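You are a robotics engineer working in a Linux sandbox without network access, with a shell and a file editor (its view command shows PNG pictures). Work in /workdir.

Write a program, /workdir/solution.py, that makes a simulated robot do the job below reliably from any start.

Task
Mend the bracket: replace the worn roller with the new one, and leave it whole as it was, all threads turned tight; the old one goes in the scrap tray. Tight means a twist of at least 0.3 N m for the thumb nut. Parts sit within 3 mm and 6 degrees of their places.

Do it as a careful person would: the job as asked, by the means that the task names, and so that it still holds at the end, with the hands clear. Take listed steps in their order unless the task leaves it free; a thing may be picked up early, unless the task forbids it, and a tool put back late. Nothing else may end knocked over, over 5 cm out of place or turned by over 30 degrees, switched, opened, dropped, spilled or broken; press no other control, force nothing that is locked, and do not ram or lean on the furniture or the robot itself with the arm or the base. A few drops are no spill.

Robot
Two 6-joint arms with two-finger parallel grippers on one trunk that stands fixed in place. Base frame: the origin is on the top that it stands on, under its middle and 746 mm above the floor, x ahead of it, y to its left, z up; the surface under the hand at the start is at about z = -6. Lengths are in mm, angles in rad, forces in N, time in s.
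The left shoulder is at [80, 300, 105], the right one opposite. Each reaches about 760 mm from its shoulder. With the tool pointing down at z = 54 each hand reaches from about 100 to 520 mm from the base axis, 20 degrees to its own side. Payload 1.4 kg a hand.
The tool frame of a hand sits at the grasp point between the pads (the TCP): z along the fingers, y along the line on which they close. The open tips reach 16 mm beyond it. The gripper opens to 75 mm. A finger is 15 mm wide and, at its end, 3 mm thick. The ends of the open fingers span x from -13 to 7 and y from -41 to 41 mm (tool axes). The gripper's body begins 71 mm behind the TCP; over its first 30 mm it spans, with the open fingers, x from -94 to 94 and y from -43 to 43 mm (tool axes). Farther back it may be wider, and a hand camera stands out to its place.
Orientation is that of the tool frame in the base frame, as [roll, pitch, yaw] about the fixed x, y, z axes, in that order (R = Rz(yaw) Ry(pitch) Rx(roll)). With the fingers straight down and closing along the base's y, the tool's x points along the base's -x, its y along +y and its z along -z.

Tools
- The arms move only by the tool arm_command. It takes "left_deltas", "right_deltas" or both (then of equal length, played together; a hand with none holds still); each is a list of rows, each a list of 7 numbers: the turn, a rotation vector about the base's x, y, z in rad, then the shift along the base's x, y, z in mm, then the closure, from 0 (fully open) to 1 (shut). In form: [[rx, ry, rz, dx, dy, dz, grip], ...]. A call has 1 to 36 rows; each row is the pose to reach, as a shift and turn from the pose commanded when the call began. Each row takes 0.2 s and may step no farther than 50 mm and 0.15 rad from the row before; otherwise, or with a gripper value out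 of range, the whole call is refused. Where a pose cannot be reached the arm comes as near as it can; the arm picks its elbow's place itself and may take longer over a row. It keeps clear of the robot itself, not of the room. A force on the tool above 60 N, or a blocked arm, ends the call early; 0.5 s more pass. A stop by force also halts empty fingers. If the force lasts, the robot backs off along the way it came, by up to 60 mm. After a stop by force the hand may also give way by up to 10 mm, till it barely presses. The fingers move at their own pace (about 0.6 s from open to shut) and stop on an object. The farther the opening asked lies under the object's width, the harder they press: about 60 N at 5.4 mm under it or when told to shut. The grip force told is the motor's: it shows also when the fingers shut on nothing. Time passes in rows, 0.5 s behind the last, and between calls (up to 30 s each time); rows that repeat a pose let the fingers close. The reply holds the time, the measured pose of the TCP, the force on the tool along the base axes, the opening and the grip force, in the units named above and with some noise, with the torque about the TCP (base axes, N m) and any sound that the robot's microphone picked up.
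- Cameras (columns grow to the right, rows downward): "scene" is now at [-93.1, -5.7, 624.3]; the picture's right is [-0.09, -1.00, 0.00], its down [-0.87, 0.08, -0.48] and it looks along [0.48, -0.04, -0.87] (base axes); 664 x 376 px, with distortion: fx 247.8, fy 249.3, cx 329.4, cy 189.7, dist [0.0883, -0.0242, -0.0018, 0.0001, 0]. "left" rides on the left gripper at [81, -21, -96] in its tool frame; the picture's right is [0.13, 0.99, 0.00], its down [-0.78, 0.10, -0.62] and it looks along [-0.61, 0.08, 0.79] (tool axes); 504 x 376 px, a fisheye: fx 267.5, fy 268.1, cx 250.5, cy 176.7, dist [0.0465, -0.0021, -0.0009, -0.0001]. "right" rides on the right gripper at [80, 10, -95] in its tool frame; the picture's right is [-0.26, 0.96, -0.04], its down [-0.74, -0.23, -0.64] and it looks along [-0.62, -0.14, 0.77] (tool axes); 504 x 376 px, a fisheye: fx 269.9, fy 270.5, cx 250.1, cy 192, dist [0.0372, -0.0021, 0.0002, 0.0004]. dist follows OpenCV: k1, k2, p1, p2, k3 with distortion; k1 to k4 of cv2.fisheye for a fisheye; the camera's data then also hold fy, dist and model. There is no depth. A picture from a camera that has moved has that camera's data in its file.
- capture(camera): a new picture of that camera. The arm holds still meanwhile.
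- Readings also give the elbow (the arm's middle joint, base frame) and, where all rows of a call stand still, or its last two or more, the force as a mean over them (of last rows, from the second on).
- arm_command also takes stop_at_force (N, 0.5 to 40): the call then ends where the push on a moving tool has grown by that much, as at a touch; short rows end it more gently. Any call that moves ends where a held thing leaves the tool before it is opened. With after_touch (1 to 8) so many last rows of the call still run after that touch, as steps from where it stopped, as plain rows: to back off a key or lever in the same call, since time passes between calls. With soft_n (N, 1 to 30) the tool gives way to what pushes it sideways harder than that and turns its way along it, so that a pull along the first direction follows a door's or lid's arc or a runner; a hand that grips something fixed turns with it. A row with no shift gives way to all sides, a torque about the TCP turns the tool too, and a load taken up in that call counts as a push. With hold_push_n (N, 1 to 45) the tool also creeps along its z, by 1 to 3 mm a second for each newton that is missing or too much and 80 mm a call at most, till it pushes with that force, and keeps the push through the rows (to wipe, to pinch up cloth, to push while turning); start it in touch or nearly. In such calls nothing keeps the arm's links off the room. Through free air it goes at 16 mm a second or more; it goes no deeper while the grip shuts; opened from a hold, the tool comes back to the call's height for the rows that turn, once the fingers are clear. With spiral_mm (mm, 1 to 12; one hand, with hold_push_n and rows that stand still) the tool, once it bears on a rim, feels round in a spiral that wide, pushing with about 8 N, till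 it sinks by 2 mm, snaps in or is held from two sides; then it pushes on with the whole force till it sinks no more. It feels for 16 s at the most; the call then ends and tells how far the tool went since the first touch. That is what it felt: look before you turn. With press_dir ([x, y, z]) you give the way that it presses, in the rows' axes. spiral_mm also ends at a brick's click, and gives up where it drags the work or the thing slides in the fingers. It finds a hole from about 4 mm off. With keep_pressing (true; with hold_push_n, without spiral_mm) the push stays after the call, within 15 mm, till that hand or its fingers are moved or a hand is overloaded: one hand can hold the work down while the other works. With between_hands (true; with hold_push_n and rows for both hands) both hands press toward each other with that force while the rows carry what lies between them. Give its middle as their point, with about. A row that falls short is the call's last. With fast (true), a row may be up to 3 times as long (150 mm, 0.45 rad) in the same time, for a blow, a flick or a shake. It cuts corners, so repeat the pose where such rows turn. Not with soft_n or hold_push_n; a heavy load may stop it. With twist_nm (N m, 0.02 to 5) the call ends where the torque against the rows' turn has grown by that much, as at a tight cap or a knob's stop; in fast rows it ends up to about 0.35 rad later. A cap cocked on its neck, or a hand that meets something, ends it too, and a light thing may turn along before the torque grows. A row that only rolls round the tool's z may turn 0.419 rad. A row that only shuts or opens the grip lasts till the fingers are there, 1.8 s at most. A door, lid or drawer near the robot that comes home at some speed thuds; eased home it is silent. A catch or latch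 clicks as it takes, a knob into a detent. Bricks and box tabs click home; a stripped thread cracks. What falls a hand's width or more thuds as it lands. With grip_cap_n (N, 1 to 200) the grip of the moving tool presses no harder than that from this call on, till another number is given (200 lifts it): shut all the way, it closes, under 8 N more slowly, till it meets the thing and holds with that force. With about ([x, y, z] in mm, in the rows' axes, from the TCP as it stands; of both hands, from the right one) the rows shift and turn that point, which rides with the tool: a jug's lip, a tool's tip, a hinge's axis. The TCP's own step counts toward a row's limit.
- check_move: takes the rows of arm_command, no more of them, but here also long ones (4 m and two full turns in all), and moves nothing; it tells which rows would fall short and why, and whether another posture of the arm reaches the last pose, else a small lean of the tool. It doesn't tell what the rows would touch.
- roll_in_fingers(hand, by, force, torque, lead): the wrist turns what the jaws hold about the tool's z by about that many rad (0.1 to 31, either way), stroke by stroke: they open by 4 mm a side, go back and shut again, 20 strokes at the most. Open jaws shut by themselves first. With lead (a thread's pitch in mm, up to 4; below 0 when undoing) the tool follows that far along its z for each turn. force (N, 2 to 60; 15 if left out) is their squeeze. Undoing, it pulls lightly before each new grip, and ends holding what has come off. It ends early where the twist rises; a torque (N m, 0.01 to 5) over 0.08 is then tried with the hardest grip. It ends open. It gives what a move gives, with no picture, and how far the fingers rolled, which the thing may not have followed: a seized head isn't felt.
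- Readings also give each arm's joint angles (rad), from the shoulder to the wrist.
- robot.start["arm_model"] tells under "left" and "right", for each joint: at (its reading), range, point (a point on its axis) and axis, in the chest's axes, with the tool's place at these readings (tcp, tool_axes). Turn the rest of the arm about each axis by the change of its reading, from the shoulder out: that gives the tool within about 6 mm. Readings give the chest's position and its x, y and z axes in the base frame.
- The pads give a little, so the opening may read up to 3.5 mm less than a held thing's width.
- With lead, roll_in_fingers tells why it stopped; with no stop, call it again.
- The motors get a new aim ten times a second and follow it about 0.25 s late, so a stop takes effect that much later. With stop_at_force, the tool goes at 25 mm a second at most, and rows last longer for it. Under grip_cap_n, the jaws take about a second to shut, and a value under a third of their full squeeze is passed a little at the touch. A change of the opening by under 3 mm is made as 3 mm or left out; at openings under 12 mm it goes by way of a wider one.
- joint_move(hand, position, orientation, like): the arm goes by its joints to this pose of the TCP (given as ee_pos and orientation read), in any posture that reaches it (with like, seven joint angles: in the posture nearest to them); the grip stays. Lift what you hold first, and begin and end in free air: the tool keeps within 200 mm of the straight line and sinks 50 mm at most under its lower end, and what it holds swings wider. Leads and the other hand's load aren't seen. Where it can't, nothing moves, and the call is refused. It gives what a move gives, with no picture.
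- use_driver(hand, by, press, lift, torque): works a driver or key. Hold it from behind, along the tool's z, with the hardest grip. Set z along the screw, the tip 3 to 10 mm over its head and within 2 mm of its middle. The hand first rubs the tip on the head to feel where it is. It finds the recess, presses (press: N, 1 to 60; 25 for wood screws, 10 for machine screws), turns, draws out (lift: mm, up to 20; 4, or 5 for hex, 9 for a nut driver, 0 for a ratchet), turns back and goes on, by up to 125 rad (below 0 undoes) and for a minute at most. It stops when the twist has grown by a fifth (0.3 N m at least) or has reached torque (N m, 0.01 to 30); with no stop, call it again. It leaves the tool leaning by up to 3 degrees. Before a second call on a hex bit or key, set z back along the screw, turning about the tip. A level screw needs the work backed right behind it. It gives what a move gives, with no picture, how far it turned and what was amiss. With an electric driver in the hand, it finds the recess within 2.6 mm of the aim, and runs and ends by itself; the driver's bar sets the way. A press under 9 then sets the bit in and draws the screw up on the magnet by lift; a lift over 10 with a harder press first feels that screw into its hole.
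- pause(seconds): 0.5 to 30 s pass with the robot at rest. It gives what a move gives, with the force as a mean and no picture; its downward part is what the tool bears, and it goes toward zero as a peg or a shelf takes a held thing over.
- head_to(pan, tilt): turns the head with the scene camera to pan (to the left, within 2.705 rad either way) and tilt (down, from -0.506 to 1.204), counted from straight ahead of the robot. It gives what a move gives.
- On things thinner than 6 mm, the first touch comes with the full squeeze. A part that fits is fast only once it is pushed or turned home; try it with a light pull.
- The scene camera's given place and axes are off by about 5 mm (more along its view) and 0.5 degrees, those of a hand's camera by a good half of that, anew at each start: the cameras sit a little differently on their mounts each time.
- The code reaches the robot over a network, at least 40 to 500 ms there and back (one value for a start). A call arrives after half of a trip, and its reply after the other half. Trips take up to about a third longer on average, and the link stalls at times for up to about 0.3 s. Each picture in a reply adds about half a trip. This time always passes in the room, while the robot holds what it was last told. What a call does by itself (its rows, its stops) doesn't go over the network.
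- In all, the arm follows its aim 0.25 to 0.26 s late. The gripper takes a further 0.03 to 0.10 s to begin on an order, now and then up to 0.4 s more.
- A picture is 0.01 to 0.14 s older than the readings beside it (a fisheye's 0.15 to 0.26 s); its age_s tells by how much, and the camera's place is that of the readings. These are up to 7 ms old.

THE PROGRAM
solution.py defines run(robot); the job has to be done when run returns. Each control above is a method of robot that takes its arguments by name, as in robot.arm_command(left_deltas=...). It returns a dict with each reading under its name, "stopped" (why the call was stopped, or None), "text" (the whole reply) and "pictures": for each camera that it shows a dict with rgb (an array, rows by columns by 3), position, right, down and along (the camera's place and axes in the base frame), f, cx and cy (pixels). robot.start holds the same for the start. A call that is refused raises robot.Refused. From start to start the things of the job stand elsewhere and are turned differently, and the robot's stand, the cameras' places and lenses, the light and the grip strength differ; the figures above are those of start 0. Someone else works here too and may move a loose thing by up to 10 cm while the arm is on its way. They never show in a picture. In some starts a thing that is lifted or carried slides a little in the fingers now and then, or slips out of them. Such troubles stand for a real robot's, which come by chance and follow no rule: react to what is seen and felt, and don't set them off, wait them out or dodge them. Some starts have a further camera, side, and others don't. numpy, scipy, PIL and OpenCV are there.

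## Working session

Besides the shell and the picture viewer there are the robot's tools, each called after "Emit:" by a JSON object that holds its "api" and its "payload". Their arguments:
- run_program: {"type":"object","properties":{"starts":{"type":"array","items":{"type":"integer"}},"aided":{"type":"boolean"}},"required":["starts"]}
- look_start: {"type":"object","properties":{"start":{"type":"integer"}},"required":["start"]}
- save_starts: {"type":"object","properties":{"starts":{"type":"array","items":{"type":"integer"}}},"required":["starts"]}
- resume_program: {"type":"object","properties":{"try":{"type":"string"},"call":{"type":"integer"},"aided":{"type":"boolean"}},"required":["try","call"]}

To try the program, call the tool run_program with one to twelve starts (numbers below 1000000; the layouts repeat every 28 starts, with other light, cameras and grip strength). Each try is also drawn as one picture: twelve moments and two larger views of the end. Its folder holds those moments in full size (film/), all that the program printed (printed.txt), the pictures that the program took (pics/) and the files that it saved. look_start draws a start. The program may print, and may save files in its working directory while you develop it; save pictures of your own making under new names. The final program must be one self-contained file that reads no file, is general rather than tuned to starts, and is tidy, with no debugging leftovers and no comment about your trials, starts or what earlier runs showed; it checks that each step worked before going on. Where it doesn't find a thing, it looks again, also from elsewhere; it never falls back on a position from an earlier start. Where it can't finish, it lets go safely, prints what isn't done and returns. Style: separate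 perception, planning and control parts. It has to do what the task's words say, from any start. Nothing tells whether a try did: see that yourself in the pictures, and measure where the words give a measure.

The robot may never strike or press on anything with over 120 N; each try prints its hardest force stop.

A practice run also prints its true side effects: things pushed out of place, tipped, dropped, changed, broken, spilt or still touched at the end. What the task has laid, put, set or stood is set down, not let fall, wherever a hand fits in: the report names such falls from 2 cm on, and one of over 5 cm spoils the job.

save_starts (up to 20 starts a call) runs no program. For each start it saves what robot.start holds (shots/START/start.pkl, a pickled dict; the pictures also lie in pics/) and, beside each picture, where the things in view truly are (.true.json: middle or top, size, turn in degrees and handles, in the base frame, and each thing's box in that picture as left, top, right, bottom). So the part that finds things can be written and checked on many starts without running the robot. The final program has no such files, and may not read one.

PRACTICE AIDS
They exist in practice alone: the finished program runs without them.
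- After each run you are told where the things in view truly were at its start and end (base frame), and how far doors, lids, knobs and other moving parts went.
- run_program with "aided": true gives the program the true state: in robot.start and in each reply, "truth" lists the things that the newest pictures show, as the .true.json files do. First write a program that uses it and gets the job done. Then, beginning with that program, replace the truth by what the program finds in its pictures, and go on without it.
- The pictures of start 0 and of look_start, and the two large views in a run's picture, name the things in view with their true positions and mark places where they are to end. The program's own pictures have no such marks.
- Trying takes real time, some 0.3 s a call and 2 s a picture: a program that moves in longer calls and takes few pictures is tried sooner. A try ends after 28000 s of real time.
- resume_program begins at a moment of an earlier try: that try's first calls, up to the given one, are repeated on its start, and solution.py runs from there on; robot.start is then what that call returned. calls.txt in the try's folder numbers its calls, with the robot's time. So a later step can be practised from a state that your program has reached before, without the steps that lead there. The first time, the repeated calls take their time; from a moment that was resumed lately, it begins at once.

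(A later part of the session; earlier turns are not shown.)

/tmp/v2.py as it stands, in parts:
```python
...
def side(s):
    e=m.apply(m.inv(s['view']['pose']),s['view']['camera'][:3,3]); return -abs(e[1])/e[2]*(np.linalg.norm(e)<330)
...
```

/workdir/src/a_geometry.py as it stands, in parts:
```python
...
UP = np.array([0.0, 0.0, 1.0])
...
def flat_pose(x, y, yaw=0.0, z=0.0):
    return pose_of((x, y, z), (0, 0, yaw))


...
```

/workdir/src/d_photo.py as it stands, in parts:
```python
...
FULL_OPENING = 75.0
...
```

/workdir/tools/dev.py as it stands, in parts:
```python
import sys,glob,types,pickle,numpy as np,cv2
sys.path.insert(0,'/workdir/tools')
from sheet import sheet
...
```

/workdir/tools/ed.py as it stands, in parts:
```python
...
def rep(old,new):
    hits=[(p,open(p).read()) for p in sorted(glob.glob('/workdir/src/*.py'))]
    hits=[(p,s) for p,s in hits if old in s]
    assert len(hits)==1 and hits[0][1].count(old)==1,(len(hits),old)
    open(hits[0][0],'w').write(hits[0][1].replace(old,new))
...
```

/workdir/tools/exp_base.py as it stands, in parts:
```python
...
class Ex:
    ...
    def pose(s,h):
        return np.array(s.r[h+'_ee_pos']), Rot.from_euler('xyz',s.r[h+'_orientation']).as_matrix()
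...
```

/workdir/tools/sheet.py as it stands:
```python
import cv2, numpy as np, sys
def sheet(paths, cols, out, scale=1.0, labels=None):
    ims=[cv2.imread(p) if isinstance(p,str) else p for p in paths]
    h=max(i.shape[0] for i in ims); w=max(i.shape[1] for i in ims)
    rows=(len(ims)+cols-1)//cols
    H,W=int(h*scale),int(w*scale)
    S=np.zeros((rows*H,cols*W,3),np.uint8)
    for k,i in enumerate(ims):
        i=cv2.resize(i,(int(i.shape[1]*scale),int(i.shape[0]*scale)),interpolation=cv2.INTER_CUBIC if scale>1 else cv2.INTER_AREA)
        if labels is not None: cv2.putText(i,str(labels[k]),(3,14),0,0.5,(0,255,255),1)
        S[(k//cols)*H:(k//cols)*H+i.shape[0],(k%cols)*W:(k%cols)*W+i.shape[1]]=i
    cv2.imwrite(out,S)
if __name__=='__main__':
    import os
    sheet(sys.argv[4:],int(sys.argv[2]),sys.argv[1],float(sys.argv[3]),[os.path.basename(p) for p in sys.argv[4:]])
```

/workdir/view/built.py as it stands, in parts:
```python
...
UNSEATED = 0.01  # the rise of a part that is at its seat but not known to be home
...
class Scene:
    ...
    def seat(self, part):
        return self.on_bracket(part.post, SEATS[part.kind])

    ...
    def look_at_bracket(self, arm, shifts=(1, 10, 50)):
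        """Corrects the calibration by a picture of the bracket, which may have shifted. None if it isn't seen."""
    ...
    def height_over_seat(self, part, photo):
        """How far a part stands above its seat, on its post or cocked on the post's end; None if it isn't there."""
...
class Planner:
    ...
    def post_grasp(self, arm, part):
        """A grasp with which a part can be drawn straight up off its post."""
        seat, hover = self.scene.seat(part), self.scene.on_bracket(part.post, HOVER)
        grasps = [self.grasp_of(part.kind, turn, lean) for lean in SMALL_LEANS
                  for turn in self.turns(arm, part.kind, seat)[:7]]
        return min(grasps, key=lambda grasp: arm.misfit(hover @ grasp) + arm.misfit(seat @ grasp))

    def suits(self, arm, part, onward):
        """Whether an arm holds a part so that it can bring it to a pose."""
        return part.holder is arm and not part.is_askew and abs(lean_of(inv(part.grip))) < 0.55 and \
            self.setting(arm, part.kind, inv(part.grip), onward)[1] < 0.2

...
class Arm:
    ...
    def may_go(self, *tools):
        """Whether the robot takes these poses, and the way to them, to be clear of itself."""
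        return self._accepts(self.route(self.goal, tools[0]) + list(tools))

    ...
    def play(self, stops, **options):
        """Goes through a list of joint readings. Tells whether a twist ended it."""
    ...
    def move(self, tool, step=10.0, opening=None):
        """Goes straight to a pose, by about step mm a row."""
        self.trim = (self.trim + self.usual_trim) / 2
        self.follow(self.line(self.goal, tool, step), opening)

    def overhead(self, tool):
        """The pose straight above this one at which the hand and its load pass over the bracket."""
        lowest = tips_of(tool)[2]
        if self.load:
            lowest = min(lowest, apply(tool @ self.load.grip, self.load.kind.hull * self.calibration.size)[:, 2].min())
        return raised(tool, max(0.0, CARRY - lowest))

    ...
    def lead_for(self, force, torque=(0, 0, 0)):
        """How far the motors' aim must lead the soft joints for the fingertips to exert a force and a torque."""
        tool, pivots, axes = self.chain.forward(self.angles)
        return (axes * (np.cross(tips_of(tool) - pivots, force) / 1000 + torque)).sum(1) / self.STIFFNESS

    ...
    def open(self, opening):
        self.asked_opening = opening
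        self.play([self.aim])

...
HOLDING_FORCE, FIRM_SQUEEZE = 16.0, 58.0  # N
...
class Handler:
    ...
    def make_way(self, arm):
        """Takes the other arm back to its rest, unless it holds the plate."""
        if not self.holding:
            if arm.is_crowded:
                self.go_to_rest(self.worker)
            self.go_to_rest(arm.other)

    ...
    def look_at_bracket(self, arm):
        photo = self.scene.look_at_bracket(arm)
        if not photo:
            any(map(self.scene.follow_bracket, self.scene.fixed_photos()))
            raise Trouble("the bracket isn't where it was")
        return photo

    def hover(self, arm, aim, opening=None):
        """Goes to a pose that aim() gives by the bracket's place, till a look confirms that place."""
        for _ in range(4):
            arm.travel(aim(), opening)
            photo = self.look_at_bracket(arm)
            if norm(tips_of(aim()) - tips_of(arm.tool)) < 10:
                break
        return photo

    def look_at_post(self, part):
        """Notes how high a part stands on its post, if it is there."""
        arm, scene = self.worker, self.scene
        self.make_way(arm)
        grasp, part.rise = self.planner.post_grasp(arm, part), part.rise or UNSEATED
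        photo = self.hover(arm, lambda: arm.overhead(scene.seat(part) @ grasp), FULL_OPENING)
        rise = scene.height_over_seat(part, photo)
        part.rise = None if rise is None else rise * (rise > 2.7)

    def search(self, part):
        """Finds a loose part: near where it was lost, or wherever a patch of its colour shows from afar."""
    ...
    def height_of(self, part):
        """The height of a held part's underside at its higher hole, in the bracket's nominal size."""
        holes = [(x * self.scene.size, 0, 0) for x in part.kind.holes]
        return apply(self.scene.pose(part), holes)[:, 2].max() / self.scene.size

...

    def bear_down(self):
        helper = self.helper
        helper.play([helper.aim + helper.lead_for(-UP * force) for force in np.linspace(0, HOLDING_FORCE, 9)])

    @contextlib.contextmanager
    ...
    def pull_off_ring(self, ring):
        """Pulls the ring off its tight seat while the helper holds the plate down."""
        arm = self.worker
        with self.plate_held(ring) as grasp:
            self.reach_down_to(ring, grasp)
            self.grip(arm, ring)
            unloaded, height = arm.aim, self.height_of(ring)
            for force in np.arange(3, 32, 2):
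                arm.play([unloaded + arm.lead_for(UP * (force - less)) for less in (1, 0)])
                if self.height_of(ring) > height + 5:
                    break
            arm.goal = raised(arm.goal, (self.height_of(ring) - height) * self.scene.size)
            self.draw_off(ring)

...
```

```bash
cd /workdir && awk '/== step 7 /,/== step 8 /' runs/049_start281/trace.txt | grep -v "draw_off" | cut -c1-180 | sed -n 42,100p; cat tools/pulls.py; python - <<'E'
import re,glob
out=[]
for f in sorted(glob.glob('/workdir/runs/0[234][0-9]_*/trace.txt')):
    cur=[];bd=None
    for l in open(f):
        if 'bear_down<plate_held' in l: bd=l
        if '[pull_off_ring<' in l: cur.append(l)
        elif cur and 'play' in l:
            F=[-float(re.search(r'F \[.*, (.*?)\] Tz',x)[1]) for x in cur]
            z=[float(x.rstrip().rstrip(']').split()[-1]) for x in cur]
            out.append((max(F),len(cur),round(z[-2]-z[0],1) if len(z)>1 else 0,round(z[-1]-z[0],1),f.split('/')[-2],re.search(r'tips (\[.*?\])',bd)[1],re.search(r'F (\[.*?\])',bd)[1])); cur=[]
out.sort(reverse=True)
print(len(out)); 
for o in out[:16]: print(o)
print([o[0] for o in out])
E
```

```text
 445 play [move<touch_plate<plate_held] l tips [-130.4  -41.1   51.7] err [-1.5  0.8 -0.6 -4.8 -7.7  2.2] F [0.0, 0.1, 1.4] Tz 0.0 g 0.0 o 14.6
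 446 match [_m<look_at_bracket<look_at_bracket] n=452 q=0.80 [-0.2  0.1  0.1  0.1 -0.   0.1]
 447 play [move<touch_plate<plate_held] l tips [-130.9  -40.5   33. ] err [-0.9  0.2 -0.7 -1.  -6.7  2.4] F [1.7, -0.3, 1.3] Tz -0.03 g 0.0 o 14.6
 449 play [move<touch_plate<plate_held] l tips [-128.1  -40.8   25.2] err [ -1.5   4.7  -1.3 -16.8  -9.1   0.7] F [-0.2, 1.0, 0.8] Tz -0.01 g 0.1 o 14.3
 450 play [bear_down<plate_held<__enter__] l tips [-135.2  -41.9   14.8] err [ -1.5  -6.9   0.1  16.5  -5.  -36.3] F [1.7, -1.8, 14.4] Tz -0.05 g 0.0 o 13.3
 451 play [travel<_dropping<hover] r tips [-95.   -1.  117.3] err [ 0.9 -0.1  0.7  2.9  4.  -0.9] F [0.8, 0.4, 0.3] Tz 0.01 g 0.0 o 43.4
 452 match [_m<look_at_bracket<look_at_bracket] n=531 q=0.97 [0.3 0.4 0.1 0.  0.1 0.1]
 453 play [move<reach_down_to<pull_off_ring] r tips [-94.7  -1.1 117. ] err [ 0.9 -0.5  0.9  3.9  6.2  1.1] F [-2.0, -1.8, -1.1] Tz 0.03 g 0.0 o 43.4
 454 play [move<reach_down_to<pull_off_ring] r tips [-94.9   0.1  54. ] err [-0.1 -0.  -2.4 -1.7 -5.   2.7] F [0.5, 1.1, 0.8] Tz -0.01 g 0.1 o 43.4
 455 play [settle<grip<pull_off_ring] r tips [-95.3  -0.2  53. ] err [ 0.2  0.2 -1.5 -1.7 -4.9  0.7] F [0.7, -0.2, -0.2] Tz -0.01 g 0.0 o 43.4
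 456 play [settle<grip<pull_off_ring] r tips [-94.7  -1.1  49.8] err [ 1.  -0.5  1.5  4.8  6.1 -1.9] F [-0.6, -1.7, -0.9] Tz 0.02 g 0.0 o 43.4
 457 play [settle<grip<pull_off_ring] r tips [-94.7  -0.1  51.2] err [ 0.1 -0.3  0.2  1.8  4.3 -1.9] F [-1.1, -0.8, -0.3] Tz 0.01 g 0.1 o 43.4
 458 play [shut<grip<pull_off_ring] r tips [-94.6   0.5  50.9] err [-0.6 -0.2  0.5  4.  -0.8 -0.2] F [0.6, -0.7, 0.1] Tz -0.02 g 37.3 o 24.2
 459 play [pull_off_ring<remove<attempt] r tips [-95.1   0.1  51.5] err [-0.1  0.1 -0.1 -1.1  2.2 -1. ] F [-0.5, -1.1, -3.7] Tz -0.03 g 37.2 o 24.2 part [-95.2  -0.5  49. ]
 460 play [pull_off_ring<remove<attempt] r tips [-95.1   0.2  51.7] err [-0.2  0.1 -0.3 -1.   2.1  1. ] F [0.1, -0.5, -4.0] Tz -0.01 g 36.8 o 24.2 part [-95.2  -0.4  49.2]
 461 play [pull_off_ring<remove<attempt] r tips [-95.1   0.2  51.7] err [-0.1  0.1 -0.3 -1.1  4.1  1.1] F [-0.5, -0.3, -4.5] Tz -0.03 g 36.9 o 24.2 part [-95.2  -0.4  49.3]
 462 play [pull_off_ring<remove<attempt] r tips [-94.7   0.4  52.5] err [-0.4 -0.2 -1.  -3.9 -0.9  2.9] F [3.5, 1.0, -5.7] Tz -0.02 g 36.9 o 24.2 part [-94.8  -0.2  50. ]
 463 play [pull_off_ring<remove<attempt] r tips [-94.9   0.3  52.6] err [-0.3 -0.  -1.1 -6.   1.1  3.1] F [0.9, -0.6, -9.9] Tz -0.05 g 36.7 o 24.2 part [-95.   -0.3  50.1]
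 464 play [pull_off_ring<remove<attempt] r tips [-95.7   0.3  53.4] err [-0.2  0.7 -1.9 -7.9  1.   3.1] F [1.0, 2.3, -9.7] Tz 0.02 g 36.8 o 24.2 part [-95.8  -0.3  51. ]
 465 play [pull_off_ring<remove<attempt] r tips [-95.5  -0.1  53.5] err [ 0.2  0.4 -1.9 -5.9  1.9  4.1] F [-0.3, -1.8, -13.7] Tz -0.01 g 37.5 o 24.2 part [-95.6  -0.7  51. ]
 466 play [pull_off_ring<remove<attempt] r tips [-95.4   0.5  54.1] err [-0.4  0.4 -2.5 -9.9 -0.   5.1] F [2.5, 2.4, -13.4] Tz -0.03 g 36.6 o 24.2 part [-95.5  -0.1  51.7]
 467 play [pull_off_ring<remove<attempt] r tips [-95.6  -0.2  54.5] err [ 0.3  0.5 -2.9 -6.8  1.8  6.1] F [0.5, -1.8, -13.9] Tz 0.02 g 36.7 o 24.2 part [-95.7  -0.8  52.1]
 468 play [pull_off_ring<remove<attempt] r tips [-95.4  -0.3  55. ] err [ 0.4  0.3 -3.4 -7.8  1.7  8.1] F [-1.0, -2.7, -17.1] Tz 0.01 g 36.1 o 24.2 part [-95.6  -0.9  52.6]
 469 play [pull_off_ring<remove<attempt] r tips [-96.7  -0.7  57.7] err [  0.9   1.4  -5.8 -10.6   0.6   8.1] F [-0.8, -1.6, -17.7] Tz 0.02 g 36.1 o 23.9 part [-96.8  -1.3  55.2]
 502 play [open<let_go<release] r tips [-94.8  -1.7  59.4] err [ 1.6 -0.5  9.4 12.7 15.8  1.4] F [0.3, -0.4, -0.5] Tz -0.02 g 0.0 o 41.1
 507 play [move<travel<_dropping] r tips [-94.7  -0.5 139.4] err [ 0.4 -0.4  0.5  3.  -2.8  0.8] F [-2.2, -1.1, -1.2] Tz 0.0 g 0.1 o 41.1
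 508 play [travel<_dropping<go_to_rest] r tips [ 150.7 -171.4  192.9] err [ -0.2   1.3   0.9   2.5 -54.3   0.8] F [0.8, 0.0, 1.0] Tz 0.01 g 0.1 o 74.9
 509 play [ease_off<plate_held<__exit__] l tips [-128.8  -38.2   25.3] err [  0.9   4.9  -1.3 -17.9   2.2  -5. ] F [0.4, 0.3, 0.7] Tz 0.03 g 0.1 o 14.3
 510 play [move<travel<_dropping] l tips [-133.   -38.5  136.3] err [ 1.3 -3.6  0.9  3.6  5.7 -2.5] F [-1.4, 0.2, -1.2] Tz 0.03 g 0.0 o 14.6
 511 play [travel<_dropping<go_to_rest] l tips [-411.6  144.5  193.2] err [  -0.5    0.4    0.5   -2.9 -107.7    1.9] F [0.8, -0.2, 0.1] Tz -0.02 g 0.0 o 74.6
While trying to take off the retaining ring: the retaining ring sticks on its post
 513 play [travel<_dropping<hover] l tips [-211.6  -40.1  163.7] err [-0.2  0.1 -0.1 -0.1  2.8 -2.4] F [0.7, 0.8, 0.2] Tz 0.04 g 0.0 o 74.6
 514 match [_m<look_at_bracket<look_at_bracket] n=474 q=0.84 [-1.2  3.9  0.1 -0.  -0.   1.2]
 515 play [move<touch_plate<plate_held] l tips [-132.9  -38.8  161. ] err [ 1.1 -3.1  0.1  6.6 -2.1  4.2] F [0.0, -0.6, -0.5] Tz -0.02 g 0.1 o 14.0
 516 play [move<touch_plate<plate_held] l tips [-130.7  -40.2   51.6] err [-0.5  0.8 -0.7 -2.8 -4.8  1.9] F [0.1, -0.3, 0.3] Tz 0.01 g 0.1 o 14.0
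 517 match [_m<look_at_bracket<look_at_bracket] n=449 q=0.79 [-0.2  0.4 -0.2  0.1  0.   0.1]
 518 play [move<touch_plate<plate_held] l tips [-130.7  -39.4   33.3] err [ 0.3  0.8 -0.6 -5.1 -6.1 -0.3] F [-0.8, 0.4, 2.5] Tz 0.01 g 0.0 o 14.0
 520 play [move<touch_plate<plate_held] l tips [-129.3  -40.5   24.9] err [ -1.    3.9  -1.8 -12.9   0.4   0.3] F [-0.5, 1.7, 2.0] Tz -0.04 g 0.2 o 13.8
 521 play [bear_down<plate_held<__enter__] l tips [-134.5  -40.8   15.5] err [ -0.5  -5.8   0.4  13.9   0.5 -36.5] F [-0.2, -0.5, 15.1] Tz 0.0 g 0.2 o 12.7
 522 play [travel<_dropping<hover] r tips [-95.1  -1.1 116.6] err [ 1.1 -0.1  1.3  0.9  2.4 -4.4] F [-0.4, 0.6, 0.9] Tz -0.05 g 0.0 o 43.2
 523 match [_m<look_at_bracket<look_at_bracket] n=529 q=0.98 [0.6 0.1 0.2 0.  0.  0.1]
 524 play [move<reach_down_to<pull_off_ring] r tips [-95.4  -0.9 116.7] err [ 0.9  0.2  1.2  0.9  4.4 -2. ] F [0.5, -0.4, -0.5] Tz -0.02 g 0.1 o 43.2
 525 play [move<reach_down_to<pull_off_ring] r tips [-96.2   0.5  53.2] err [-0.3  1.2 -1.7 -3.6 -6.7 -1.4] F [0.0, 0.6, 1.5] Tz 0.01 g 0.0 o 43.2
 526 play [settle<grip<pull_off_ring] r tips [-95.1   0.6  51.3] err [-0.6  0.2  0.1 -1.9 -0.6 -1.2] F [-0.2, -0.2, 0.8] Tz 0.01 g 0.0 o 43.2
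 527 play [shut<grip<pull_off_ring] r tips [-94.4   0.3  50.5] err [-0.4 -0.5  0.8 -2.  -0.6 -1.2] F [1.5, -0.5, 2.2] Tz -0.05 g 36.4 o 23.9
 528 play [pull_off_ring<remove<attempt] r tips [-95.1  -0.1  51.5] err [ 0.1  0.1 -0.1 -0.9  2.3 -0.1] F [0.3, 0.1, -2.6] Tz 0.0 g 36.5 o 23.9 part [-95.2  -0.6  49.4]
 529 play [pull_off_ring<remove<attempt] r tips [-95.3   0.3  51.8] err [-0.2  0.3 -0.4 -2.9  0.3 -0.1] F [1.2, 0.3, -1.1] Tz 0.02 g 36.6 o 23.9 part [-95.4  -0.2  49.7]
 530 play [pull_off_ring<remove<attempt] r tips [-94.4  -0.1  51.9] err [-0.  -0.5 -0.5 -3.   2.3  2. ] F [0.2, -0.4, -4.8] Tz 0.01 g 36.9 o 23.9 part [-94.5  -0.5  49.8]
 531 play [pull_off_ring<remove<attempt] r tips [-95.4  -0.2  52.5] err [ 0.3  0.4 -1.  -0.9  4.1  1. ] F [0.4, -1.2, -7.6] Tz 0.01 g 35.9 o 23.9 part [-95.5  -0.6  50.4]
 532 play [pull_off_ring<remove<attempt] r tips [-95.7  -0.7  53. ] err [ 0.7  0.5 -1.5 -1.9  4.2  0.1] F [1.5, -0.6, -12.5] Tz 0.0 g 36.5 o 23.9 part [-95.8  -1.1  50.9]
 533 play [pull_off_ring<remove<attempt] r tips [-95.6  -0.2  53. ] err [ 0.3  0.5 -1.5 -2.9  2.2 -0. ] F [-1.1, -1.6, -10.1] Tz 0.0 g 36.1 o 23.9 part [-95.7  -0.7  50.9]
 534 play [pull_off_ring<remove<attempt] r tips [-96.3  -0.4  53.3] err [ 0.6  1.1 -1.7 -3.7  1.9  4. ] F [1.0, 1.1, -8.9] Tz 0.04 g 36.3 o 23.9 part [-96.4  -0.9  51.2]
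 535 play [pull_off_ring<remove<attempt] r tips [-95.3  -0.7  53.7] err [ 0.7  0.1 -2.1 -2.8  3.   4. ] F [0.8, -0.6, -12.8] Tz -0.03 g 36.0 o 23.9 part [-95.4  -1.1  51.5]
 536 play [pull_off_ring<remove<attempt] r tips [-95.9  -0.8  54. ] err [ 0.9  0.6 -2.4 -3.6  0.8  5.9] F [0.0, -1.7, -15.1] Tz 0.06 g 36.5 o 23.9 part [-96.   -1.2  51.9]
 537 play [pull_off_ring<remove<attempt] r tips [-95.5  -0.5  54.9] err [ 0.6  0.4 -3.2 -5.6 -1.2  6.9] F [-1.0, -2.4, -18.0] Tz 0.0 g 36.2 o 23.9 part [-95.6  -1.   52.7]
   # 538 arm_command ['heard: pop']
 538 play [pull_off_ring<remove<attempt] r tips [-99.5   2.  103.8] err [ -1.    4.5 -48.7 -61.  -73.8   5.9] F [0.8, -2.4, 1.1] Tz 0.0 g 36.4 o 23.9 part [-99.7   1.7 101.7]
 544 play [travel<_dropping<go_to_rest] r tips [ 149.1 -178.7  193.2] err [ -1.3   0.2   0.6   5.1 -53.4  -1.1] F [0.5, 0.3, 0.8] Tz 0.02 g 36.8 o 23.9 part [ 148.9 -179.   191. ]
 545 play [ease_off<plate_held<__exit__] l tips [-129.6  -38.5   25.1] err [  0.6   4.4  -1.6 -16.3   4.7  -0.9] F [0.1, -1.1, 0.0] Tz 0.03 g 0.1 o 13.8
import re,glob,sys,numpy as np
for r in sorted(glob.glob(f'runs/{sys.argv[1]}_*')):
    T=open(r+'/trace.txt').read().split('\n'); o=[]
    s=[l for l in T if 'shut<grip<pull_off_ring' in l]; p=[l for l in T if re.search(r'play \[pull_off_ring',l)]
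    if not s or len(p)<2: continue
    f=lambda l:(float(re.search(r'tips \[(.*?)\]',l)[1].split()[2]),float(re.search(r' o (\S+)',l)[1]),float(re.search(r'F \[(.*?)\]',l)[1].replace(',',' ').split()[2]))
    a=f(s[0]); P=[f(l) for l in p]; k=next((i for i,x in enumerate(P) if x[0]>a[0]+5),len(P)-1)
    print(f"{r[14:]}: {a[0]} +{P[k-1][0]-a[0]:.1f} do{P[k-1][1]-a[1]:.1f} F{P[k-1][2]:.0f} j{P[k][0]-a[0]:.0f}",end=' | ')Traceback (most recent call last):
  File "<stdin>", line 9, in <module>
TypeError: 'NoneType' object is not subscriptable
```

```bash
cd /workdir && python - <<'E'
import re,glob
out=[]
for f in sorted(glob.glob('/workdir/runs/0[234][0-9]_*/trace.txt')):
    cur=[];bd=None
    for l in open(f):
        if 'bear_down<plate_held' in l: bd=l
        if 'play [pull_off_ring<' in l: cur.append(l)
        elif cur and 'play' in l:
          try:
            F=[-float(re.search(r'F \[[^\]]*, ([^\]]*?)\]',x)[1]) for x in cur]
            z=[float(x.rstrip().rstrip(']').split()[-1]) for x in cur]
            out.append((len(cur),max(F),round(z[-2]-z[0],1) if len(z)>1 else 0,round(z[-1]-z[0],1),f.split('/')[-2],re.search(r'tips (\[.*?\])',bd)[1],re.search(r'F (\[.*?\])',bd)[1]))
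          except Exception as e: pass
          cur=[]
out.sort(reverse=True)
print(len(out)); 
for o in out[:22]: print(o)
print(sorted([o[1] for o in out]))
E
```

```text
78
(11, 19.1, 2.8, 59.3, '021_start43', '[-5.6  2.6 19.2]', '[1.9, -2.8, 13.0]')
(11, 18.0, 3.3, 52.3, '049_start281', '[-134.5  -40.8   15.5]', '[-0.2, -0.5, 15.1]')
(11, 17.7, 3.6, 6.2, '049_start281', '[-135.2  -41.9   14.8]', '[1.7, -1.8, 14.4]')
(11, 17.7, 3.4, 5.6, '049_start281', '[-135.8  -41.4   14.7]', '[0.8, -1.4, 14.8]')
(11, 17.6, 2.3, 33.1, '041_start236', '[-134.4  -42.5   17. ]', '[-0.5, -0.2, 17.2]')
(11, 17.5, 2.5, 41.4, '028_start222', '[-133.8  -52.    14.2]', '[-1.0, 0.3, 17.3]')
(11, 17.1, 2.5, 42.3, '049_start270', '[-132.4  -52.    17.2]', '[-0.4, 0.2, 14.8]')
(11, 17.0, 2.1, 36.8, '028_start214', '[-135.7  -41.9   15.7]', '[-1.2, 0.0, 16.1]')
(10, 19.8, 2.0, 32.0, '022_start115', '[-142.   -43.5   16. ]', '[-1.0, 0.6, 17.3]')
(10, 18.8, 3.1, 41.6, '021_start39', '[-137.9  -21.4   17.7]', '[-1.0, 2.1, 15.1]')
(10, 18.6, 1.7, 36.6, '027_start208', '[-132.7  -53.1   17.7]', '[-1.4, 0.7, 17.4]')
(10, 17.7, 1.9, 38.1, '022_start130', '[-134.7  -51.    15.4]', '[-0.4, -1.4, 16.5]')
(10, 17.0, 1.6, 42.8, '043_start246', '[-137.9  -39.7   15.3]', '[-0.2, 2.2, 16.9]')
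(10, 16.8, 2.0, 38.4, '028_start213', '[-130.3   42.2   17.3]', '[-0.3, 1.4, 16.5]')
(10, 16.0, 1.9, 28.2, '022_start53', '[-134.   -41.6   15.9]', '[-0.2, -0.4, 16.4]')
(10, 15.9, 3.9, 57.5, '028_start212', '[ -8.1 -28.5  18.8]', '[-2.2, 2.5, 18.3]')
(10, 15.8, 3.1, 57.8, '023_start72', '[ -6.6 -33.    9.9]', '[2.1, 0.3, 22.3]')
(10, 15.8, 1.7, 9.8, '027_start200', '[-132.2   39.1   15.8]', '[-1.4, -2.4, 15.2]')
(10, 15.7, 2.9, 57.5, '041_start234', '[-137.1  -35.4   17.7]', '[-1.0, -0.7, 16.2]')
(10, 13.8, 2.4, 43.6, '022_start54', '[-132.   -54.1   15.6]', '[-0.8, 0.3, 17.0]')
(10, 12.7, 1.8, 44.3, '022_start47', '[-130.6  -54.7   13. ]', '[-1.6, -0.3, 15.8]')
(9, 18.5, 1.5, 41.3, '049_start276', '[-131.2  -42.    13.1]', '[-1.9, -0.3, 17.6]')
[0.7, 0.8, 1.2, 2.8, 3.6, 4.7, 5.3, 5.4, 5.6, 5.9, 5.9, 6.5, 7.3, 7.7, 8.3, 8.8, 8.8, 9.3, 10.4, 10.5, 10.9, 11.3, 11.3, 11.3, 11.4, 11.7, 11.7, 11.9, 12.3, 12.6, 12.7, 12.7, 13.7, 13.8, 13.8, 13.8, 13.8, 14.0, 14.2, 14.3, 14.3, 14.3, 14.5, 14.7, 15.0, 15.0, 15.0, 15.2, 15.5, 15.5, 15.5, 15.6, 15.7, 15.8, 15.8, 15.9, 16.0, 16.0, 16.2, 16.4, 16.4, 16.8, 17.0, 17.0, 17.0, 17.0, 17.1, 17.5, 17.6, 17.7, 17.7, 17.7, 18.0, 18.5, 18.6, 18.8, 19.1, 19.8]
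```

```bash
cd /workdir && cat tools/ed.py && python - <<'E'
import sys
sys.path.insert(0,'/workdir/tools')
from ed import *
rep('''        """Notes how high a part stands on its post, if it is there."""
        arm, scene = self.worker, self.scene
        self.make_way(arm)
        grasp, part.rise = self.planner.post_grasp(arm, part), part.rise or UNSEATED
        photo = self.hover(arm, lambda: arm.overhead(scene.seat(part) @ grasp), FULL_OPENING)
        rise = scene.height_over_seat(part, photo)
        part.rise = None if rise is None else rise * (rise > 2.7)
''','''        """Notes how high a part stands on its post, if it shows there from any side."""
        arm, scene = self.worker, self.scene
        self.make_way(arm)
        part.rise = part.rise or UNSEATED
        for grasp in self.planner.post_views(arm, part):
            photo = self.hover(arm, lambda: arm.overhead(scene.seat(part) @ grasp), FULL_OPENING)
            rise = scene.height_over_seat(part, photo)
            if rise is not None:
                break
        part.rise = None if rise is None else rise * (rise > 2.7)
''')
rep('''    def suits(self, arm, part, onward):
''','''    def post_views(self, arm, part):
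        """That grasp, then the same rolled to either side where the hand may hover so over the post."""
        grasp = self.post_grasp(arm, part)
        yield grasp
        for rolled in (grasp @ flat_pose(0, 0, roll) for roll in (1.0, -1.0)):
            if arm.may_go(arm.overhead(self.scene.seat(part) @ rolled)):
                yield rolled

    def suits(self, arm, part, onward):
''')
rep('''    def bear_down(self):
        helper = self.helper
        helper.play([helper.aim + helper.lead_for(-UP * force) for force in np.linspace(0, HOLDING_FORCE, 9)])
''','''    def bear_down(self, more=HOLDING_FORCE):
        """Has the helper press harder by so many newtons."""
        helper = self.helper
        helper.play([helper.aim + helper.lead_for(-UP * force) for force in np.arange(0, more + 1, 2)])
''')
rep('''            for force in np.arange(3, 32, 2):
                arm.play([unloaded + arm.lead_for(UP * (force - less)) for less in (1, 0)])
                if self.height_of(ring) > height + 5:
''','''            for force in np.arange(3, 32, 2):
                if force > HOLDING_FORCE + 4:
                    self.bear_down(2)
                arm.play([unloaded + arm.lead_for(UP * (force - less)) for less in (1, 0)])
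                if self.height_of(ring) > height + 6.5:
''')
rep('''        self.look_at_bracket(arm)
        arm.move(scene.pose(nut) @''','''        scene.look_at_bracket(arm)  # little of it shows from here, but the helper keeps it in its place
        arm.move(scene.pose(nut) @''')
E
python tools/unused.py; diff -r /tmp/src_049 src
```

```text
import glob
def rep(old,new):
    hits=[(p,open(p).read()) for p in sorted(glob.glob('/workdir/src/*.py'))]
    hits=[(p,s) for p,s in hits if old in s]
    assert len(hits)==1 and hits[0][1].count(old)==1,(len(hits),old)
    open(hits[0][0],'w').write(hits[0][1].replace(old,new))
def between(a,b,new):
    "replaces from a up to (not including) b"
    hits=[(p,open(p).read()) for p in sorted(glob.glob('/workdir/src/*.py'))]
    hits=[(p,s) for p,s in hits if a in s]
    assert len(hits)==1 and hits[0][1].count(a)==1,(len(hits),a)
    p,s=hits[0]; i=s.index(a); k=s.index(b,i+1) if b else len(s)
    open(p,'w').write(s[:i]+new+s[k:])
unused ['_', 'run']
2485 lines; long: []
diff -r /tmp/src_049/h_plan.py src/h_plan.py
166a167,174
>     def post_views(self, arm, part):
>         """That grasp, then the same rolled to either side where the hand may hover so over the post."""
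>         grasp = self.post_grasp(arm, part)
>         yield grasp
>         for rolled in (grasp @ flat_pose(0, 0, roll) for roll in (1.0, -1.0)):
>             if arm.may_go(arm.overhead(self.scene.seat(part) @ rolled)):
>                 yield rolled
> 
diff -r /tmp/src_049/n_job.py src/n_job.py
74c74
<         """Notes how high a part stands on its post, if it is there."""
---
>         """Notes how high a part stands on its post, if it shows there from any side."""
77,79c77,82
<         grasp, part.rise = self.planner.post_grasp(arm, part), part.rise or UNSEATED
<         photo = self.hover(arm, lambda: arm.overhead(scene.seat(part) @ grasp), FULL_OPENING)
<         rise = scene.height_over_seat(part, photo)
---
>         part.rise = part.rise or UNSEATED
>         for grasp in self.planner.post_views(arm, part):
>             photo = self.hover(arm, lambda: arm.overhead(scene.seat(part) @ grasp), FULL_OPENING)
>             rise = scene.height_over_seat(part, photo)
>             if rise is not None:
>                 break
329c332,333
<     def bear_down(self):
---
>     def bear_down(self, more=HOLDING_FORCE):
>         """Has the helper press harder by so many newtons."""
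331c335
<         helper.play([helper.aim + helper.lead_for(-UP * force) for force in np.linspace(0, HOLDING_FORCE, 9)])
---
>         helper.play([helper.aim + helper.lead_for(-UP * force) for force in np.arange(0, more + 1, 2)])
365a370,371
>                 if force > HOLDING_FORCE + 4:
>                     self.bear_down(2)
367c373
<                 if self.height_of(ring) > height + 5:
---
>                 if self.height_of(ring) > height + 6.5:
405c411
<         self.look_at_bracket(arm)
---
>         scene.look_at_bracket(arm)  # little of it shows from here, but the helper keeps it in its place
```

```bash
cd /workdir && sed -n 1,40p tools/t_reach.py; cat src/a_geometry.py | sed -n 1,50p; grep -h "While trying" runs/04[19]_*/trace.txt | sed 's/.*: //' | sort | uniq -c | sort -rn | head -40
```

```text
import sys; sys.path.insert(0,'/workdir/tools')
from dev import *
M=load(); from built import *
from truth import things
st=pickle.load(open('shots/0/start.pkl','rb'))
class R: start=st
cal=Calibration(st); A={h:Arm(R,h,cal) for h in('left','right')}
def extra(a,T):
    try: q=a.reach(T)
    except Trouble: return 99
    return np.degrees(norm(six_of(inv(T)@cal.tool(a.side,q))[3:]))+(100 if a.chain.slack(q)<0.01 else 0)
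a=A['left']
print([(r,round(extra(a,hand_pose(a.chain.foot+[r,0,15],0)))) for r in range(440,760,30)])
for i in range(28):
    T=things(i); p=T['bracket plate']; s=p['size'][0]/300; B=flat_pose(*p['centre'][:2],np.radians(p['yaw']))
    P=lambda x,y=0,z=0: apply(B,np.array([x,y,z])*s)
    w,h=(A['left'],A['right']) if i==23 else (A['right'],A['left'])
    toA=bearing(P(-1)-P(0))
    def best(x,z,hd): 
        e=[(round(extra(w,hand_pose(P(x,0,z),hd,l)),1),abs(l),l) for l in (0,.1,-.1,.2,-.2,.3)]; m=min(e); return (float(e[0][0]),float(m[0]),m[2])
    print(i,p['centre'][:2],p['yaw'],'helper dA,dEnd,d0',[round(norm(P(x)-h.chain.foot)) for x in(-95,-138,0)],'dir in bracket',round(np.degrees(wrap(bearing(h.chain.foot-P(-95))-toA))),'work dir',round(np.degrees(wrap(bearing(w.chain.foot-P(-95))-toA))),'brace',best(0,120,toA),'idler',best(-55,120,toA))
"""Replaces the worn roller of a dryer roller bracket.

Lengths are in mm and angles in rad. The world frame lies close to the robot's base frame, with the
table top at z = 0. Poses are 4 x 4 matrices.
"""
import collections
import contextlib
import copy
import functools
import itertools
import re

import cv2
import numpy as np
from scipy import ndimage
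from scipy.spatial.distance import cdist
from scipy.spatial.transform import Rotation

# ======================================================================================
# Geometry
# ======================================================================================

UP = np.array([0.0, 0.0, 1.0])
norm = np.linalg.norm
inv = np.linalg.inv


class Trouble(Exception):
    """A step has not worked."""


def score_of(option):
    return option[0]


def wrap(angle):
    return (angle + np.pi) % (2 * np.pi) - np.pi


def bearing(vector):
    return np.arctan2(vector[1], vector[0])


def along(angle):
    return np.array([np.cos(angle), np.sin(angle), 0.0])


def rotation(vector):
    return cv2.Rodrigues(np.asarray(vector, float))[0]

     14 there is no free place for the retaining ring
     14 the bush slipped out of the fingers
     11 the axle brace is out of reach
     10 the bracket isn't where it was
      8 the spacer is out of reach
      7 the idler arm is out of reach
      6 the thumb nut slipped out of the fingers
      6 the axle brace slipped out of the fingers
      6 the arm was blocked; the commanded pose is now the measured one
      5 the spacer can't be found
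      5 the idler arm slipped out of the fingers
      4 the thumb nut is out of reach
      4 the spacer slipped out of the fingers
      4 the retaining ring slipped out of the fingers
      4 the new roller slipped out of the fingers
      3 the worn roller slipped out of the fingers
      3 the bush can't be found
      3 the arm was blocked (forearm on something outside); the commanded pose is now the measured one
      2 the retaining ring sticks on its post
      2 the hands would be in each other's way
      2 the fingers missed the spacer
      2 the fingers missed the idler arm
      2 the bush isn't on its seat
      2 the bush is out of reach
      2 something is in the right hand's way
      1 the worn roller didn't stay where it was put
      1 the right arm falls short of its goal
      1 the fingers missed the thumb nut
      1 the bush caught on its post
      1 the axle brace didn't stay where it was put
```

```bash
cd /workdir && grep -n "While trying\|DROP\|== " runs/049_start272/trace.txt | cut -c1-130 | tail -32; n=$(grep -n "no free place" runs/049_start272/trace.txt | head -1 | cut -d: -f1); sed -n "1,$((n+3))p" runs/049_start272/trace.txt | grep -v "match \[\|settle\|press_on_ring\|wiggle" | tail -50 | cut -c1-220; cat tools/t_right.py | head -40; cat tools/dev.py
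```

```text
495:== step 6 take off the spacer call 461 t 710.3 size 0.9338 bracket [ 417.51 -156.25 -107.74]
508:DROP 6 spacer [105. -81. 138.]
510:While trying to take off the spacer: the spacer slipped out of the fingers
612:== step 7 take off the retaining ring call 509 t 785.6 size 0.9335 bracket [ 417.92 -156.96 -107.74]
654:== step 8 scrap the worn roller call 555 t 854.7 size 0.9335 bracket [ 418.1  -156.75 -107.86]
708:== gather call 605
709:== step 9 fit the new roller call 605 t 925.7 size 0.9336 bracket [ 417.57 -156.52 -107.51]
730:DROP 9 new roller [-30. -52. 145.]
732:While trying to fit the new roller: the new roller slipped out of the fingers
793:== step 10 fit the retaining ring call 666 t 1004.6 size 0.9334 bracket [ 418.02 -156.42 -107.55]
808:DROP 10 retaining ring [ 44. -67. 134.]
810:While trying to fit the retaining ring: the retaining ring slipped out of the fingers
838:While trying to fit the retaining ring: something is in the right hand's way
891:While trying to fit the retaining ring: there is no free place for the retaining ring
892:While trying to fit the retaining ring: there is no free place for the retaining ring
893:While trying to fit the retaining ring: there is no free place for the retaining ring
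894:While trying to fit the retaining ring: there is no free place for the retaining ring
895:While trying to fit the retaining ring: there is no free place for the retaining ring
896:While trying to fit the retaining ring: there is no free place for the retaining ring
898:== step 11 lay aside what is held call 724 t 1074.2 size 0.9334 bracket [ 418.02 -156.42 -107.55]
899:While trying to lay aside what is held: there is no free place for the retaining ring
900:While trying to lay aside what is held: there is no free place for the retaining ring
901:While trying to lay aside what is held: there is no free place for the retaining ring
902:While trying to lay aside what is held: there is no free place for the retaining ring
903:While trying to lay aside what is held: there is no free place for the retaining ring
904:While trying to lay aside what is held: there is no free place for the retaining ring
905:While trying to lay aside what is held: there is no free place for the retaining ring
906:While trying to lay aside what is held: there is no free place for the retaining ring
907:== step 12 let go of what is held call 724 t 1074.2 size 0.9334 bracket [ 418.02 -156.42 -107.55]
910:== step 13 lay aside what is held call 726 t 1106.2 size 0.9334 bracket [ 418.02 -156.42 -107.55]
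911:== step 14 let go of what is held call 726 t 1106.2 size 0.9334 bracket [ 418.02 -156.42 -107.55]
912:== step 15 take the hands clear call 726 t 1106.2 size 0.9334 bracket [ 418.02 -156.42 -107.55]
 661 play [push_to<slide_down<put_on_post] r tips [-93.7  -0.2  38.3] err [ 0.9 -0.4 -1.6  2.4 -1.2  1. ] F [3.5, 1.3, 3.1] Tz -0.01 g 21.3 o 50.4 part [-93.7  -0.6  24.2]
 662 play [move<slide_down<put_on_post] r tips [-93.4   0.4  38.7] err [ 0.3 -0.9 -3.3  3.7 -2.1  2. ] F [1.6, 1.2, 0.6] Tz 0.01 g 20.9 o 50.4 part [-93.4  -0.   24.6]
 663 play [open<let_go<release] r tips [-94.7   0.   38.8] err [-0.4  0.1 -3.3  0.5 -3.2  1. ] F [-0.9, -0.8, -0.7] Tz 0.0 g 0.1 o 67.4
 664 play [move<travel<_dropping] r tips [-94.8  -1.1 142. ] err [ 0.4  0.9 -2.8  0.  -5.8 -1. ] F [-3.7, -1.7, -2.5] Tz 0.0 g 0.0 o 67.4
 665 play [travel<_dropping<hover] r tips [-94.5  -0.3 142.5] err [ -0.2  -0.1  -3.    1.4 -14.1   1.3] F [1.0, 0.2, -0.5] Tz -0.02 g 0.1 o 75.0
== step 10 fit the retaining ring call 666 t 1004.6 size 0.9334 bracket [ 418.02 -156.42 -107.55]
 668 play [travel<_dropping<close_in_on] r tips [ 111.9 -117.1   80.5] err [-0.2  0.3 -3.9  5.8  3.6  0.2] F [-0.6, 0.0, 0.3] Tz -0.04 g 0.0 o 75.0
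 669 spot retaining ring True [ 281.4 -220.5   -2.5]
 670 play [move<close_in_on<pick_up] r tips [ 109.  -118.5   17.7] err [-1.3 -0.5 -3.3  4.  -0.5 -4.8] F [1.4, -0.3, -0.4] Tz -0.05 g 0.0 o 47.0
 672 spot retaining ring True [ 281.5 -219.7   -2. ]
 673 play [move<close_in_on<pick_up] r tips [ 110.1 -119.9   13.8] err [ 1.2  1.1  0.4 -3.3  1.1 -1.7] F [-0.3, -0.4, 0.2] Tz 0.0 g 0.1 o 43.0
 674 play [move<close_in_on<pick_up] r tips [ 108.5 -118.6    3.2] err [-0.4 -0.4 -1.4  3.9 -2.6 -2. ] F [0.0, -0.3, 0.9] Tz 0.01 g 0.0 o 43.0
 676 play [shut<grip<pick_up] r tips [ 108.7 -118.4    2.7] err [-0.1 -0.5 -1.   2.3 -0.7  0.1] F [0.6, -0.1, 1.3] Tz -0.01 g 39.0 o 26.0
 677 play [move<pick_up<fetch] r tips [ 110.1 -119.9   21. ] err [ 1.4  1.2  1.7 -2.3  3.2  4.2] F [0.2, 0.4, -0.8] Tz 0.02 g 38.5 o 26.0 part [ 109.9 -120.    16.2]
 678 play [_dropping<hover<line_up] r tips [  88.8 -103.8  142.2] err [ 0.1  1.1  1.8 -6.9 -4.  -0.9] F [-1.2, -0.8, -1.1] Tz 0.0 g 38.6 o 26.0 part [  88.7 -103.9  137.4]
   # 679 arm_command ['heard: thud']
DROP 10 retaining ring [ 44. -67. 134.]
 681 play [open<let_go<_command] r tips [ 46.9 -71.2 144.5] err [-0.2 -0.1 -0.3  1.3 -1.9  6.8] F [-1.0, -0.1, -0.1] Tz 0.01 g 0.1 o 41.0
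While trying to fit the retaining ring: the retaining ring slipped out of the fingers
 683 play [travel<_dropping<look_from] r tips [ 60.7 -87.6 150.4] err [-0.2  0.3 -0.4 -1.9 -1.  -0.4] F [0.6, 0.4, 0.2] Tz -0.02 g 0.1 o 75.0
 684 spot retaining ring True [ 310.7 -202.9   -1.8]
 686 play [travel<_dropping<look_from] r tips [  94.7 -111.6  149. ] err [-0.3  0.7  0.9 -2.4  6.7 -4.3] F [0.3, 0.1, 0.7] Tz -0.02 g 0.0 o 75.0
 687 spot spacer True [ 289.9 -246.9   -1.1]
 689 play [travel<_dropping<close_in_on] r tips [ 81.5 -94.7  79.3] err [-0.7  0.6 -2.3 -2.8 -3.9  3.2] F [0.1, -0.1, 0.2] Tz -0.01 g 0.1 o 75.0
 690 spot retaining ring True [ 309.8 -202.8   -2.3]
 691 play [move<close_in_on<pick_up] r tips [ 81.8 -94.5  16.2] err [-1.5  0.1 -1.6 -3.9 -5.6 -0.7] F [0.6, -0.5, -0.2] Tz 0.01 g 0.0 o 43.0
 692 spot retaining ring True [ 310.3 -203.1   -1.8]
 693 play [move<close_in_on<pick_up] r tips [ 81.8 -94.5  16.2] err [-0.9  0.4 -1.2 -3.9 -5.6 -0.7] F [-0.4, 0.4, 0.9] Tz 0.01 g 0.1 o 43.0
 694 play [move<close_in_on<pick_up] r tips [ 82.4 -92.6  13. ] err [ -4.5  -0.7  -9.6  12.7 -18.5   3.2] F [-6.4, 1.2, 8.6] Tz -0.16 g 0.0 o 42.8
 698 play [shut<grip<pick_up] r tips [ 83.9 -93.3   1.9] err [-0.9 -1.8  0.1 -6.4  5.5 -7.3] F [-1.4, -0.8, 9.3] Tz -0.02 g 34.2 o 7.2
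 699 play [open<grip<pick_up] r tips [ 83.2 -92.4   3. ] err [ -2.1  -1.4  -0.6  -7.9   1.5 -14.1] F [0.4, 0.1, 0.2] Tz 0.01 g 0.1 o 43.1
 703 play [shut<grip<pick_up] r tips [ 81.8 -93.8   2.3] err [-1.3  0.2 -0.2 -2.5 -0.8  6.2] F [0.1, -0.1, 9.1] Tz 0.0 g 49.7 o 6.9
 704 play [open<grip<pick_up] r tips [ 67.2 -99.2   3.5] err [ -1.8  14.7  -1.2 -53.9   2.5  19.3] F [-2.0, 2.1, 8.2] Tz -0.02 g 0.1 o 42.8
While trying to fit the retaining ring: something is in the right hand's way
 709 play [travel<_dropping<close_in_on] r tips [  76.3 -104.7  124.9] err [11.1 -6.5 10.7 32.4 38.4 -1.2] F [1.6, 0.3, -0.4] Tz -0.02 g 0.1 o 42.9
 710 play [travel<_dropping<close_in_on] r tips [ 84.3 -93.3  80. ] err [ 0.9 -1.5 -3.3 10.8 -4.5  0.5] F [1.1, 0.3, 1.0] Tz -0.02 g 0.1 o 74.9
 711 spot retaining ring True [ 304.6 -208.    11.1]
 713 play [move<travel<_dropping] r tips [ 84.4 -93.5 139.7] err [ 1.6 -1.4 -0.9  5.3 -1.8  2.6] F [-0.8, 0.0, -0.9] Tz 0.01 g 0.1 o 74.9
 714 play [travel<_dropping<close_in_on] r tips [ 88.5 -98.8  87.5] err [ 2.7 -0.6 -1.3  9.9 -9.4 -5.2] F [-0.5, -0.6, 0.3] Tz -0.03 g 0.1 o 74.9
 715 spot retaining ring True [ 307.1 -208.6   11.2]
 716 play [move<close_in_on<pick_up] r tips [ 88.8 -96.9  37.1] err [ 2.2  0.3 -0.4  2.  -8.2 -3.5] F [-1.1, -1.9, 0.5] Tz -0.03 g 0.0 o 42.9
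 717 spot retaining ring True [ 306.2 -207.9   11.1]
 718 play [move<close_in_on<pick_up] r tips [ 87.7 -97.2  35.4] err [ 1.2 -0.7  0.6 -0.4 -6.9  1.5] F [-0.3, -0.6, 0.2] Tz -0.01 g 0.0 o 42.9
 719 play [move<close_in_on<pick_up] r tips [ 86.7 -97.2  16. ] err [ 4.3 -1.1 -4.4  0.9 -4.9  2.3] F [-1.0, 0.2, 4.4] Tz 0.02 g 0.2 o 42.9
 723 play [shut<grip<pick_up] r tips [ 86.6 -97.4  16.5] err [ 4.5 -1.  -4.8  4.2  2.  -3.6] F [-1.8, -0.4, 8.4] Tz 0.17 g 37.5 o 24.0
 724 play [move<pick_up<pick_up_somehow] r tips [ 89.7 -99.   21.7] err [ -4.3   1.6   7.6  -7.6  14.3 -11. ] F [-0.4, -0.3, -1.5] Tz 0.04 g 37.7 o 24.0 part [ 91.4 -98.4  17.1]
While trying to fit the retaining ring: there is no free place for the retaining ring
While trying to fit the retaining ring: there is no free place for the retaining ring
While trying to fit the retaining ring: there is no free place for the retaining ring
While trying to fit the retaining ring: there is no free place for the retaining ring
import sys,time; sys.path.insert(0,'tools')
from dev import *
m=load()
for a in sys.argv[1:]:
    r,n,k,name=a.split(':'); run=r if '_' in r else f'030_start{r}'; n=int(n)
    j=state(m,run,int(k)); sc=j.scene; pl=j.planner; s,L=log(run)
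    part=[p for p in sc.parts.values() if name in p.name][0]; part.rise=None; part.pose=None; kind=part.kind
    ph=at_pic(m,j,L,n); sc.spot(part,ph)
    rpy=lambda P:m.Rotation.from_matrix(P[:3,:3]).as_euler('xyz')
    print(a,rpy(part.pose))
    for o in sc.neighbours(part,np.ptp(kind.hull[:,0])/2+40):
        p0=o.pose[:3,3]; g=sc.is_gone(o,ph); print('   nb',o.name,p0,'gone' if g else o.pose[:3,3]-p0)
        if g:o.lose(o.pose)
    for it in range(3):
        for arm in j.arms:
            g=pl.table_grasp(arm,part)
            if g is not None: break
        if g is None:
            print('   no grasp',[(o.name,pl.table_grasp(j.arms[0],o) is not None) for o in sc.neighbours(part,kind.width/2+35)]); break
        T=part.pose@g; print('   grasp',arm.side,'tips',m.tips_of(T),'z',T[:3,2],'rel',g[:3,2],'span',round(kind.span(g),1))
        part.take(arm,kind.pinched(g,sc.size)); t=time.time()
        try: pose=pl.parking(arm,part,j.worker)
        except m.Trouble as e: print('  ',e); break
        T=pose@m.inv(part.grip); print('   park',pose[:3,3],rpy(pose),'tips',m.tips_of(T),'z',T[:3,2],'clear',round(pl.clearance(arm,T,40,part),1),'q',arm.reach(T),round(time.time()-t,1))
        part.holder=arm.load=None; roll=rpy(pose)[0]
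        if abs(roll)<0.75: break
        part.pose=kind.resting(m.flat_pose(*pose[:2,3],m.yaw_of(pose))@m.pose_of(turn=(0,-0.1,0))@m.pose_of(turn=(np.sign(roll)*np.pi/2,0,0)),sc.size)
import sys,glob,types,pickle,numpy as np,cv2
sys.path.insert(0,'/workdir/tools')
from sheet import sheet
np.set_printoptions(precision=2,suppress=True,linewidth=200)
def load(files=None):
    src=''.join(open(f).read() for f in (files or sorted(glob.glob('/workdir/src/*.py'))))
    open('/workdir/view/built.py','w').write(src)
    m=types.ModuleType('built'); sys.modules['built']=m; exec(compile(src,'/workdir/view/built.py','exec'),m.__dict__); return m
def draw(photo,pts=None,z=2,rot=True,col=(0,255,0),im=None):
    if im is None: im=cv2.resize(photo.rgb.clip(0,255).astype(np.uint8)[:,:,::-1],None,fx=z,fy=z,interpolation=cv2.INTER_CUBIC)
    if pts is not None and len(pts):
        for u in photo.pixels(pts): cv2.circle(im,tuple(np.round(((u+0.5)*z-0.5)*8).astype(int)),7,col,-1,cv2.LINE_AA,3)
    return cv2.rotate(im,cv2.ROTATE_180) if rot else im
class FakeRobot:
    class Refused(Exception): pass
    def check_move(s,**k): return {'text':'every row is in reach'}
def state(m,run,k):
    R=FakeRobot()
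    class U(pickle.Unpickler):
        def persistent_load(s,key): return R if key=='robot' else m.__dict__[key]
    n,start,d=U(open(f'/workdir/runs/{run}/state{k}.pkl','rb')).load()
    R.start=start
    j=m.Job.__new__(m.Job); j.__dict__.update(d)
    for p in j.scene.parts.values():
        for k,v in dict(last_at=None,misses=[],is_askew=False,holes={p.post+x for x in p.kind.holes}).items(): p.__dict__.setdefault(k,v)
    j.planner.__dict__.setdefault('failed_poses',[]); j.scene.__dict__.setdefault('shaded',j.scene.bare&False)
    return j
def log(run):
    start,L=pickle.load(open(f'/workdir/runs/{run}/log.pkl','rb')); return start,{e[4]:e for e in L}
def pic(L,n):
    p=dict(list(L[n][2]['pictures'].values())[0]); p['rgb']=cv2.imdecode(p['rgb'],1); return p
def at_pic(m,j,L,n):
    "sets the arm to where it was at capture n and gives the photo"
    side=L[n][1]['camera']; arm=[a for a in j.arms if a.side==side][0]
    for k in range(n,min(L)-1,-1):
        if 'left_opening' in L[k][2]:
            for a in j.arms: a._read(L[k][2])
            break
    p=pic(L,n); arm.angles=arm.chain.inverse(m.stated_pose(p)@m.inv(arm.stated_mount),arm.angles)
    return j.scene.photo(arm,p)
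```

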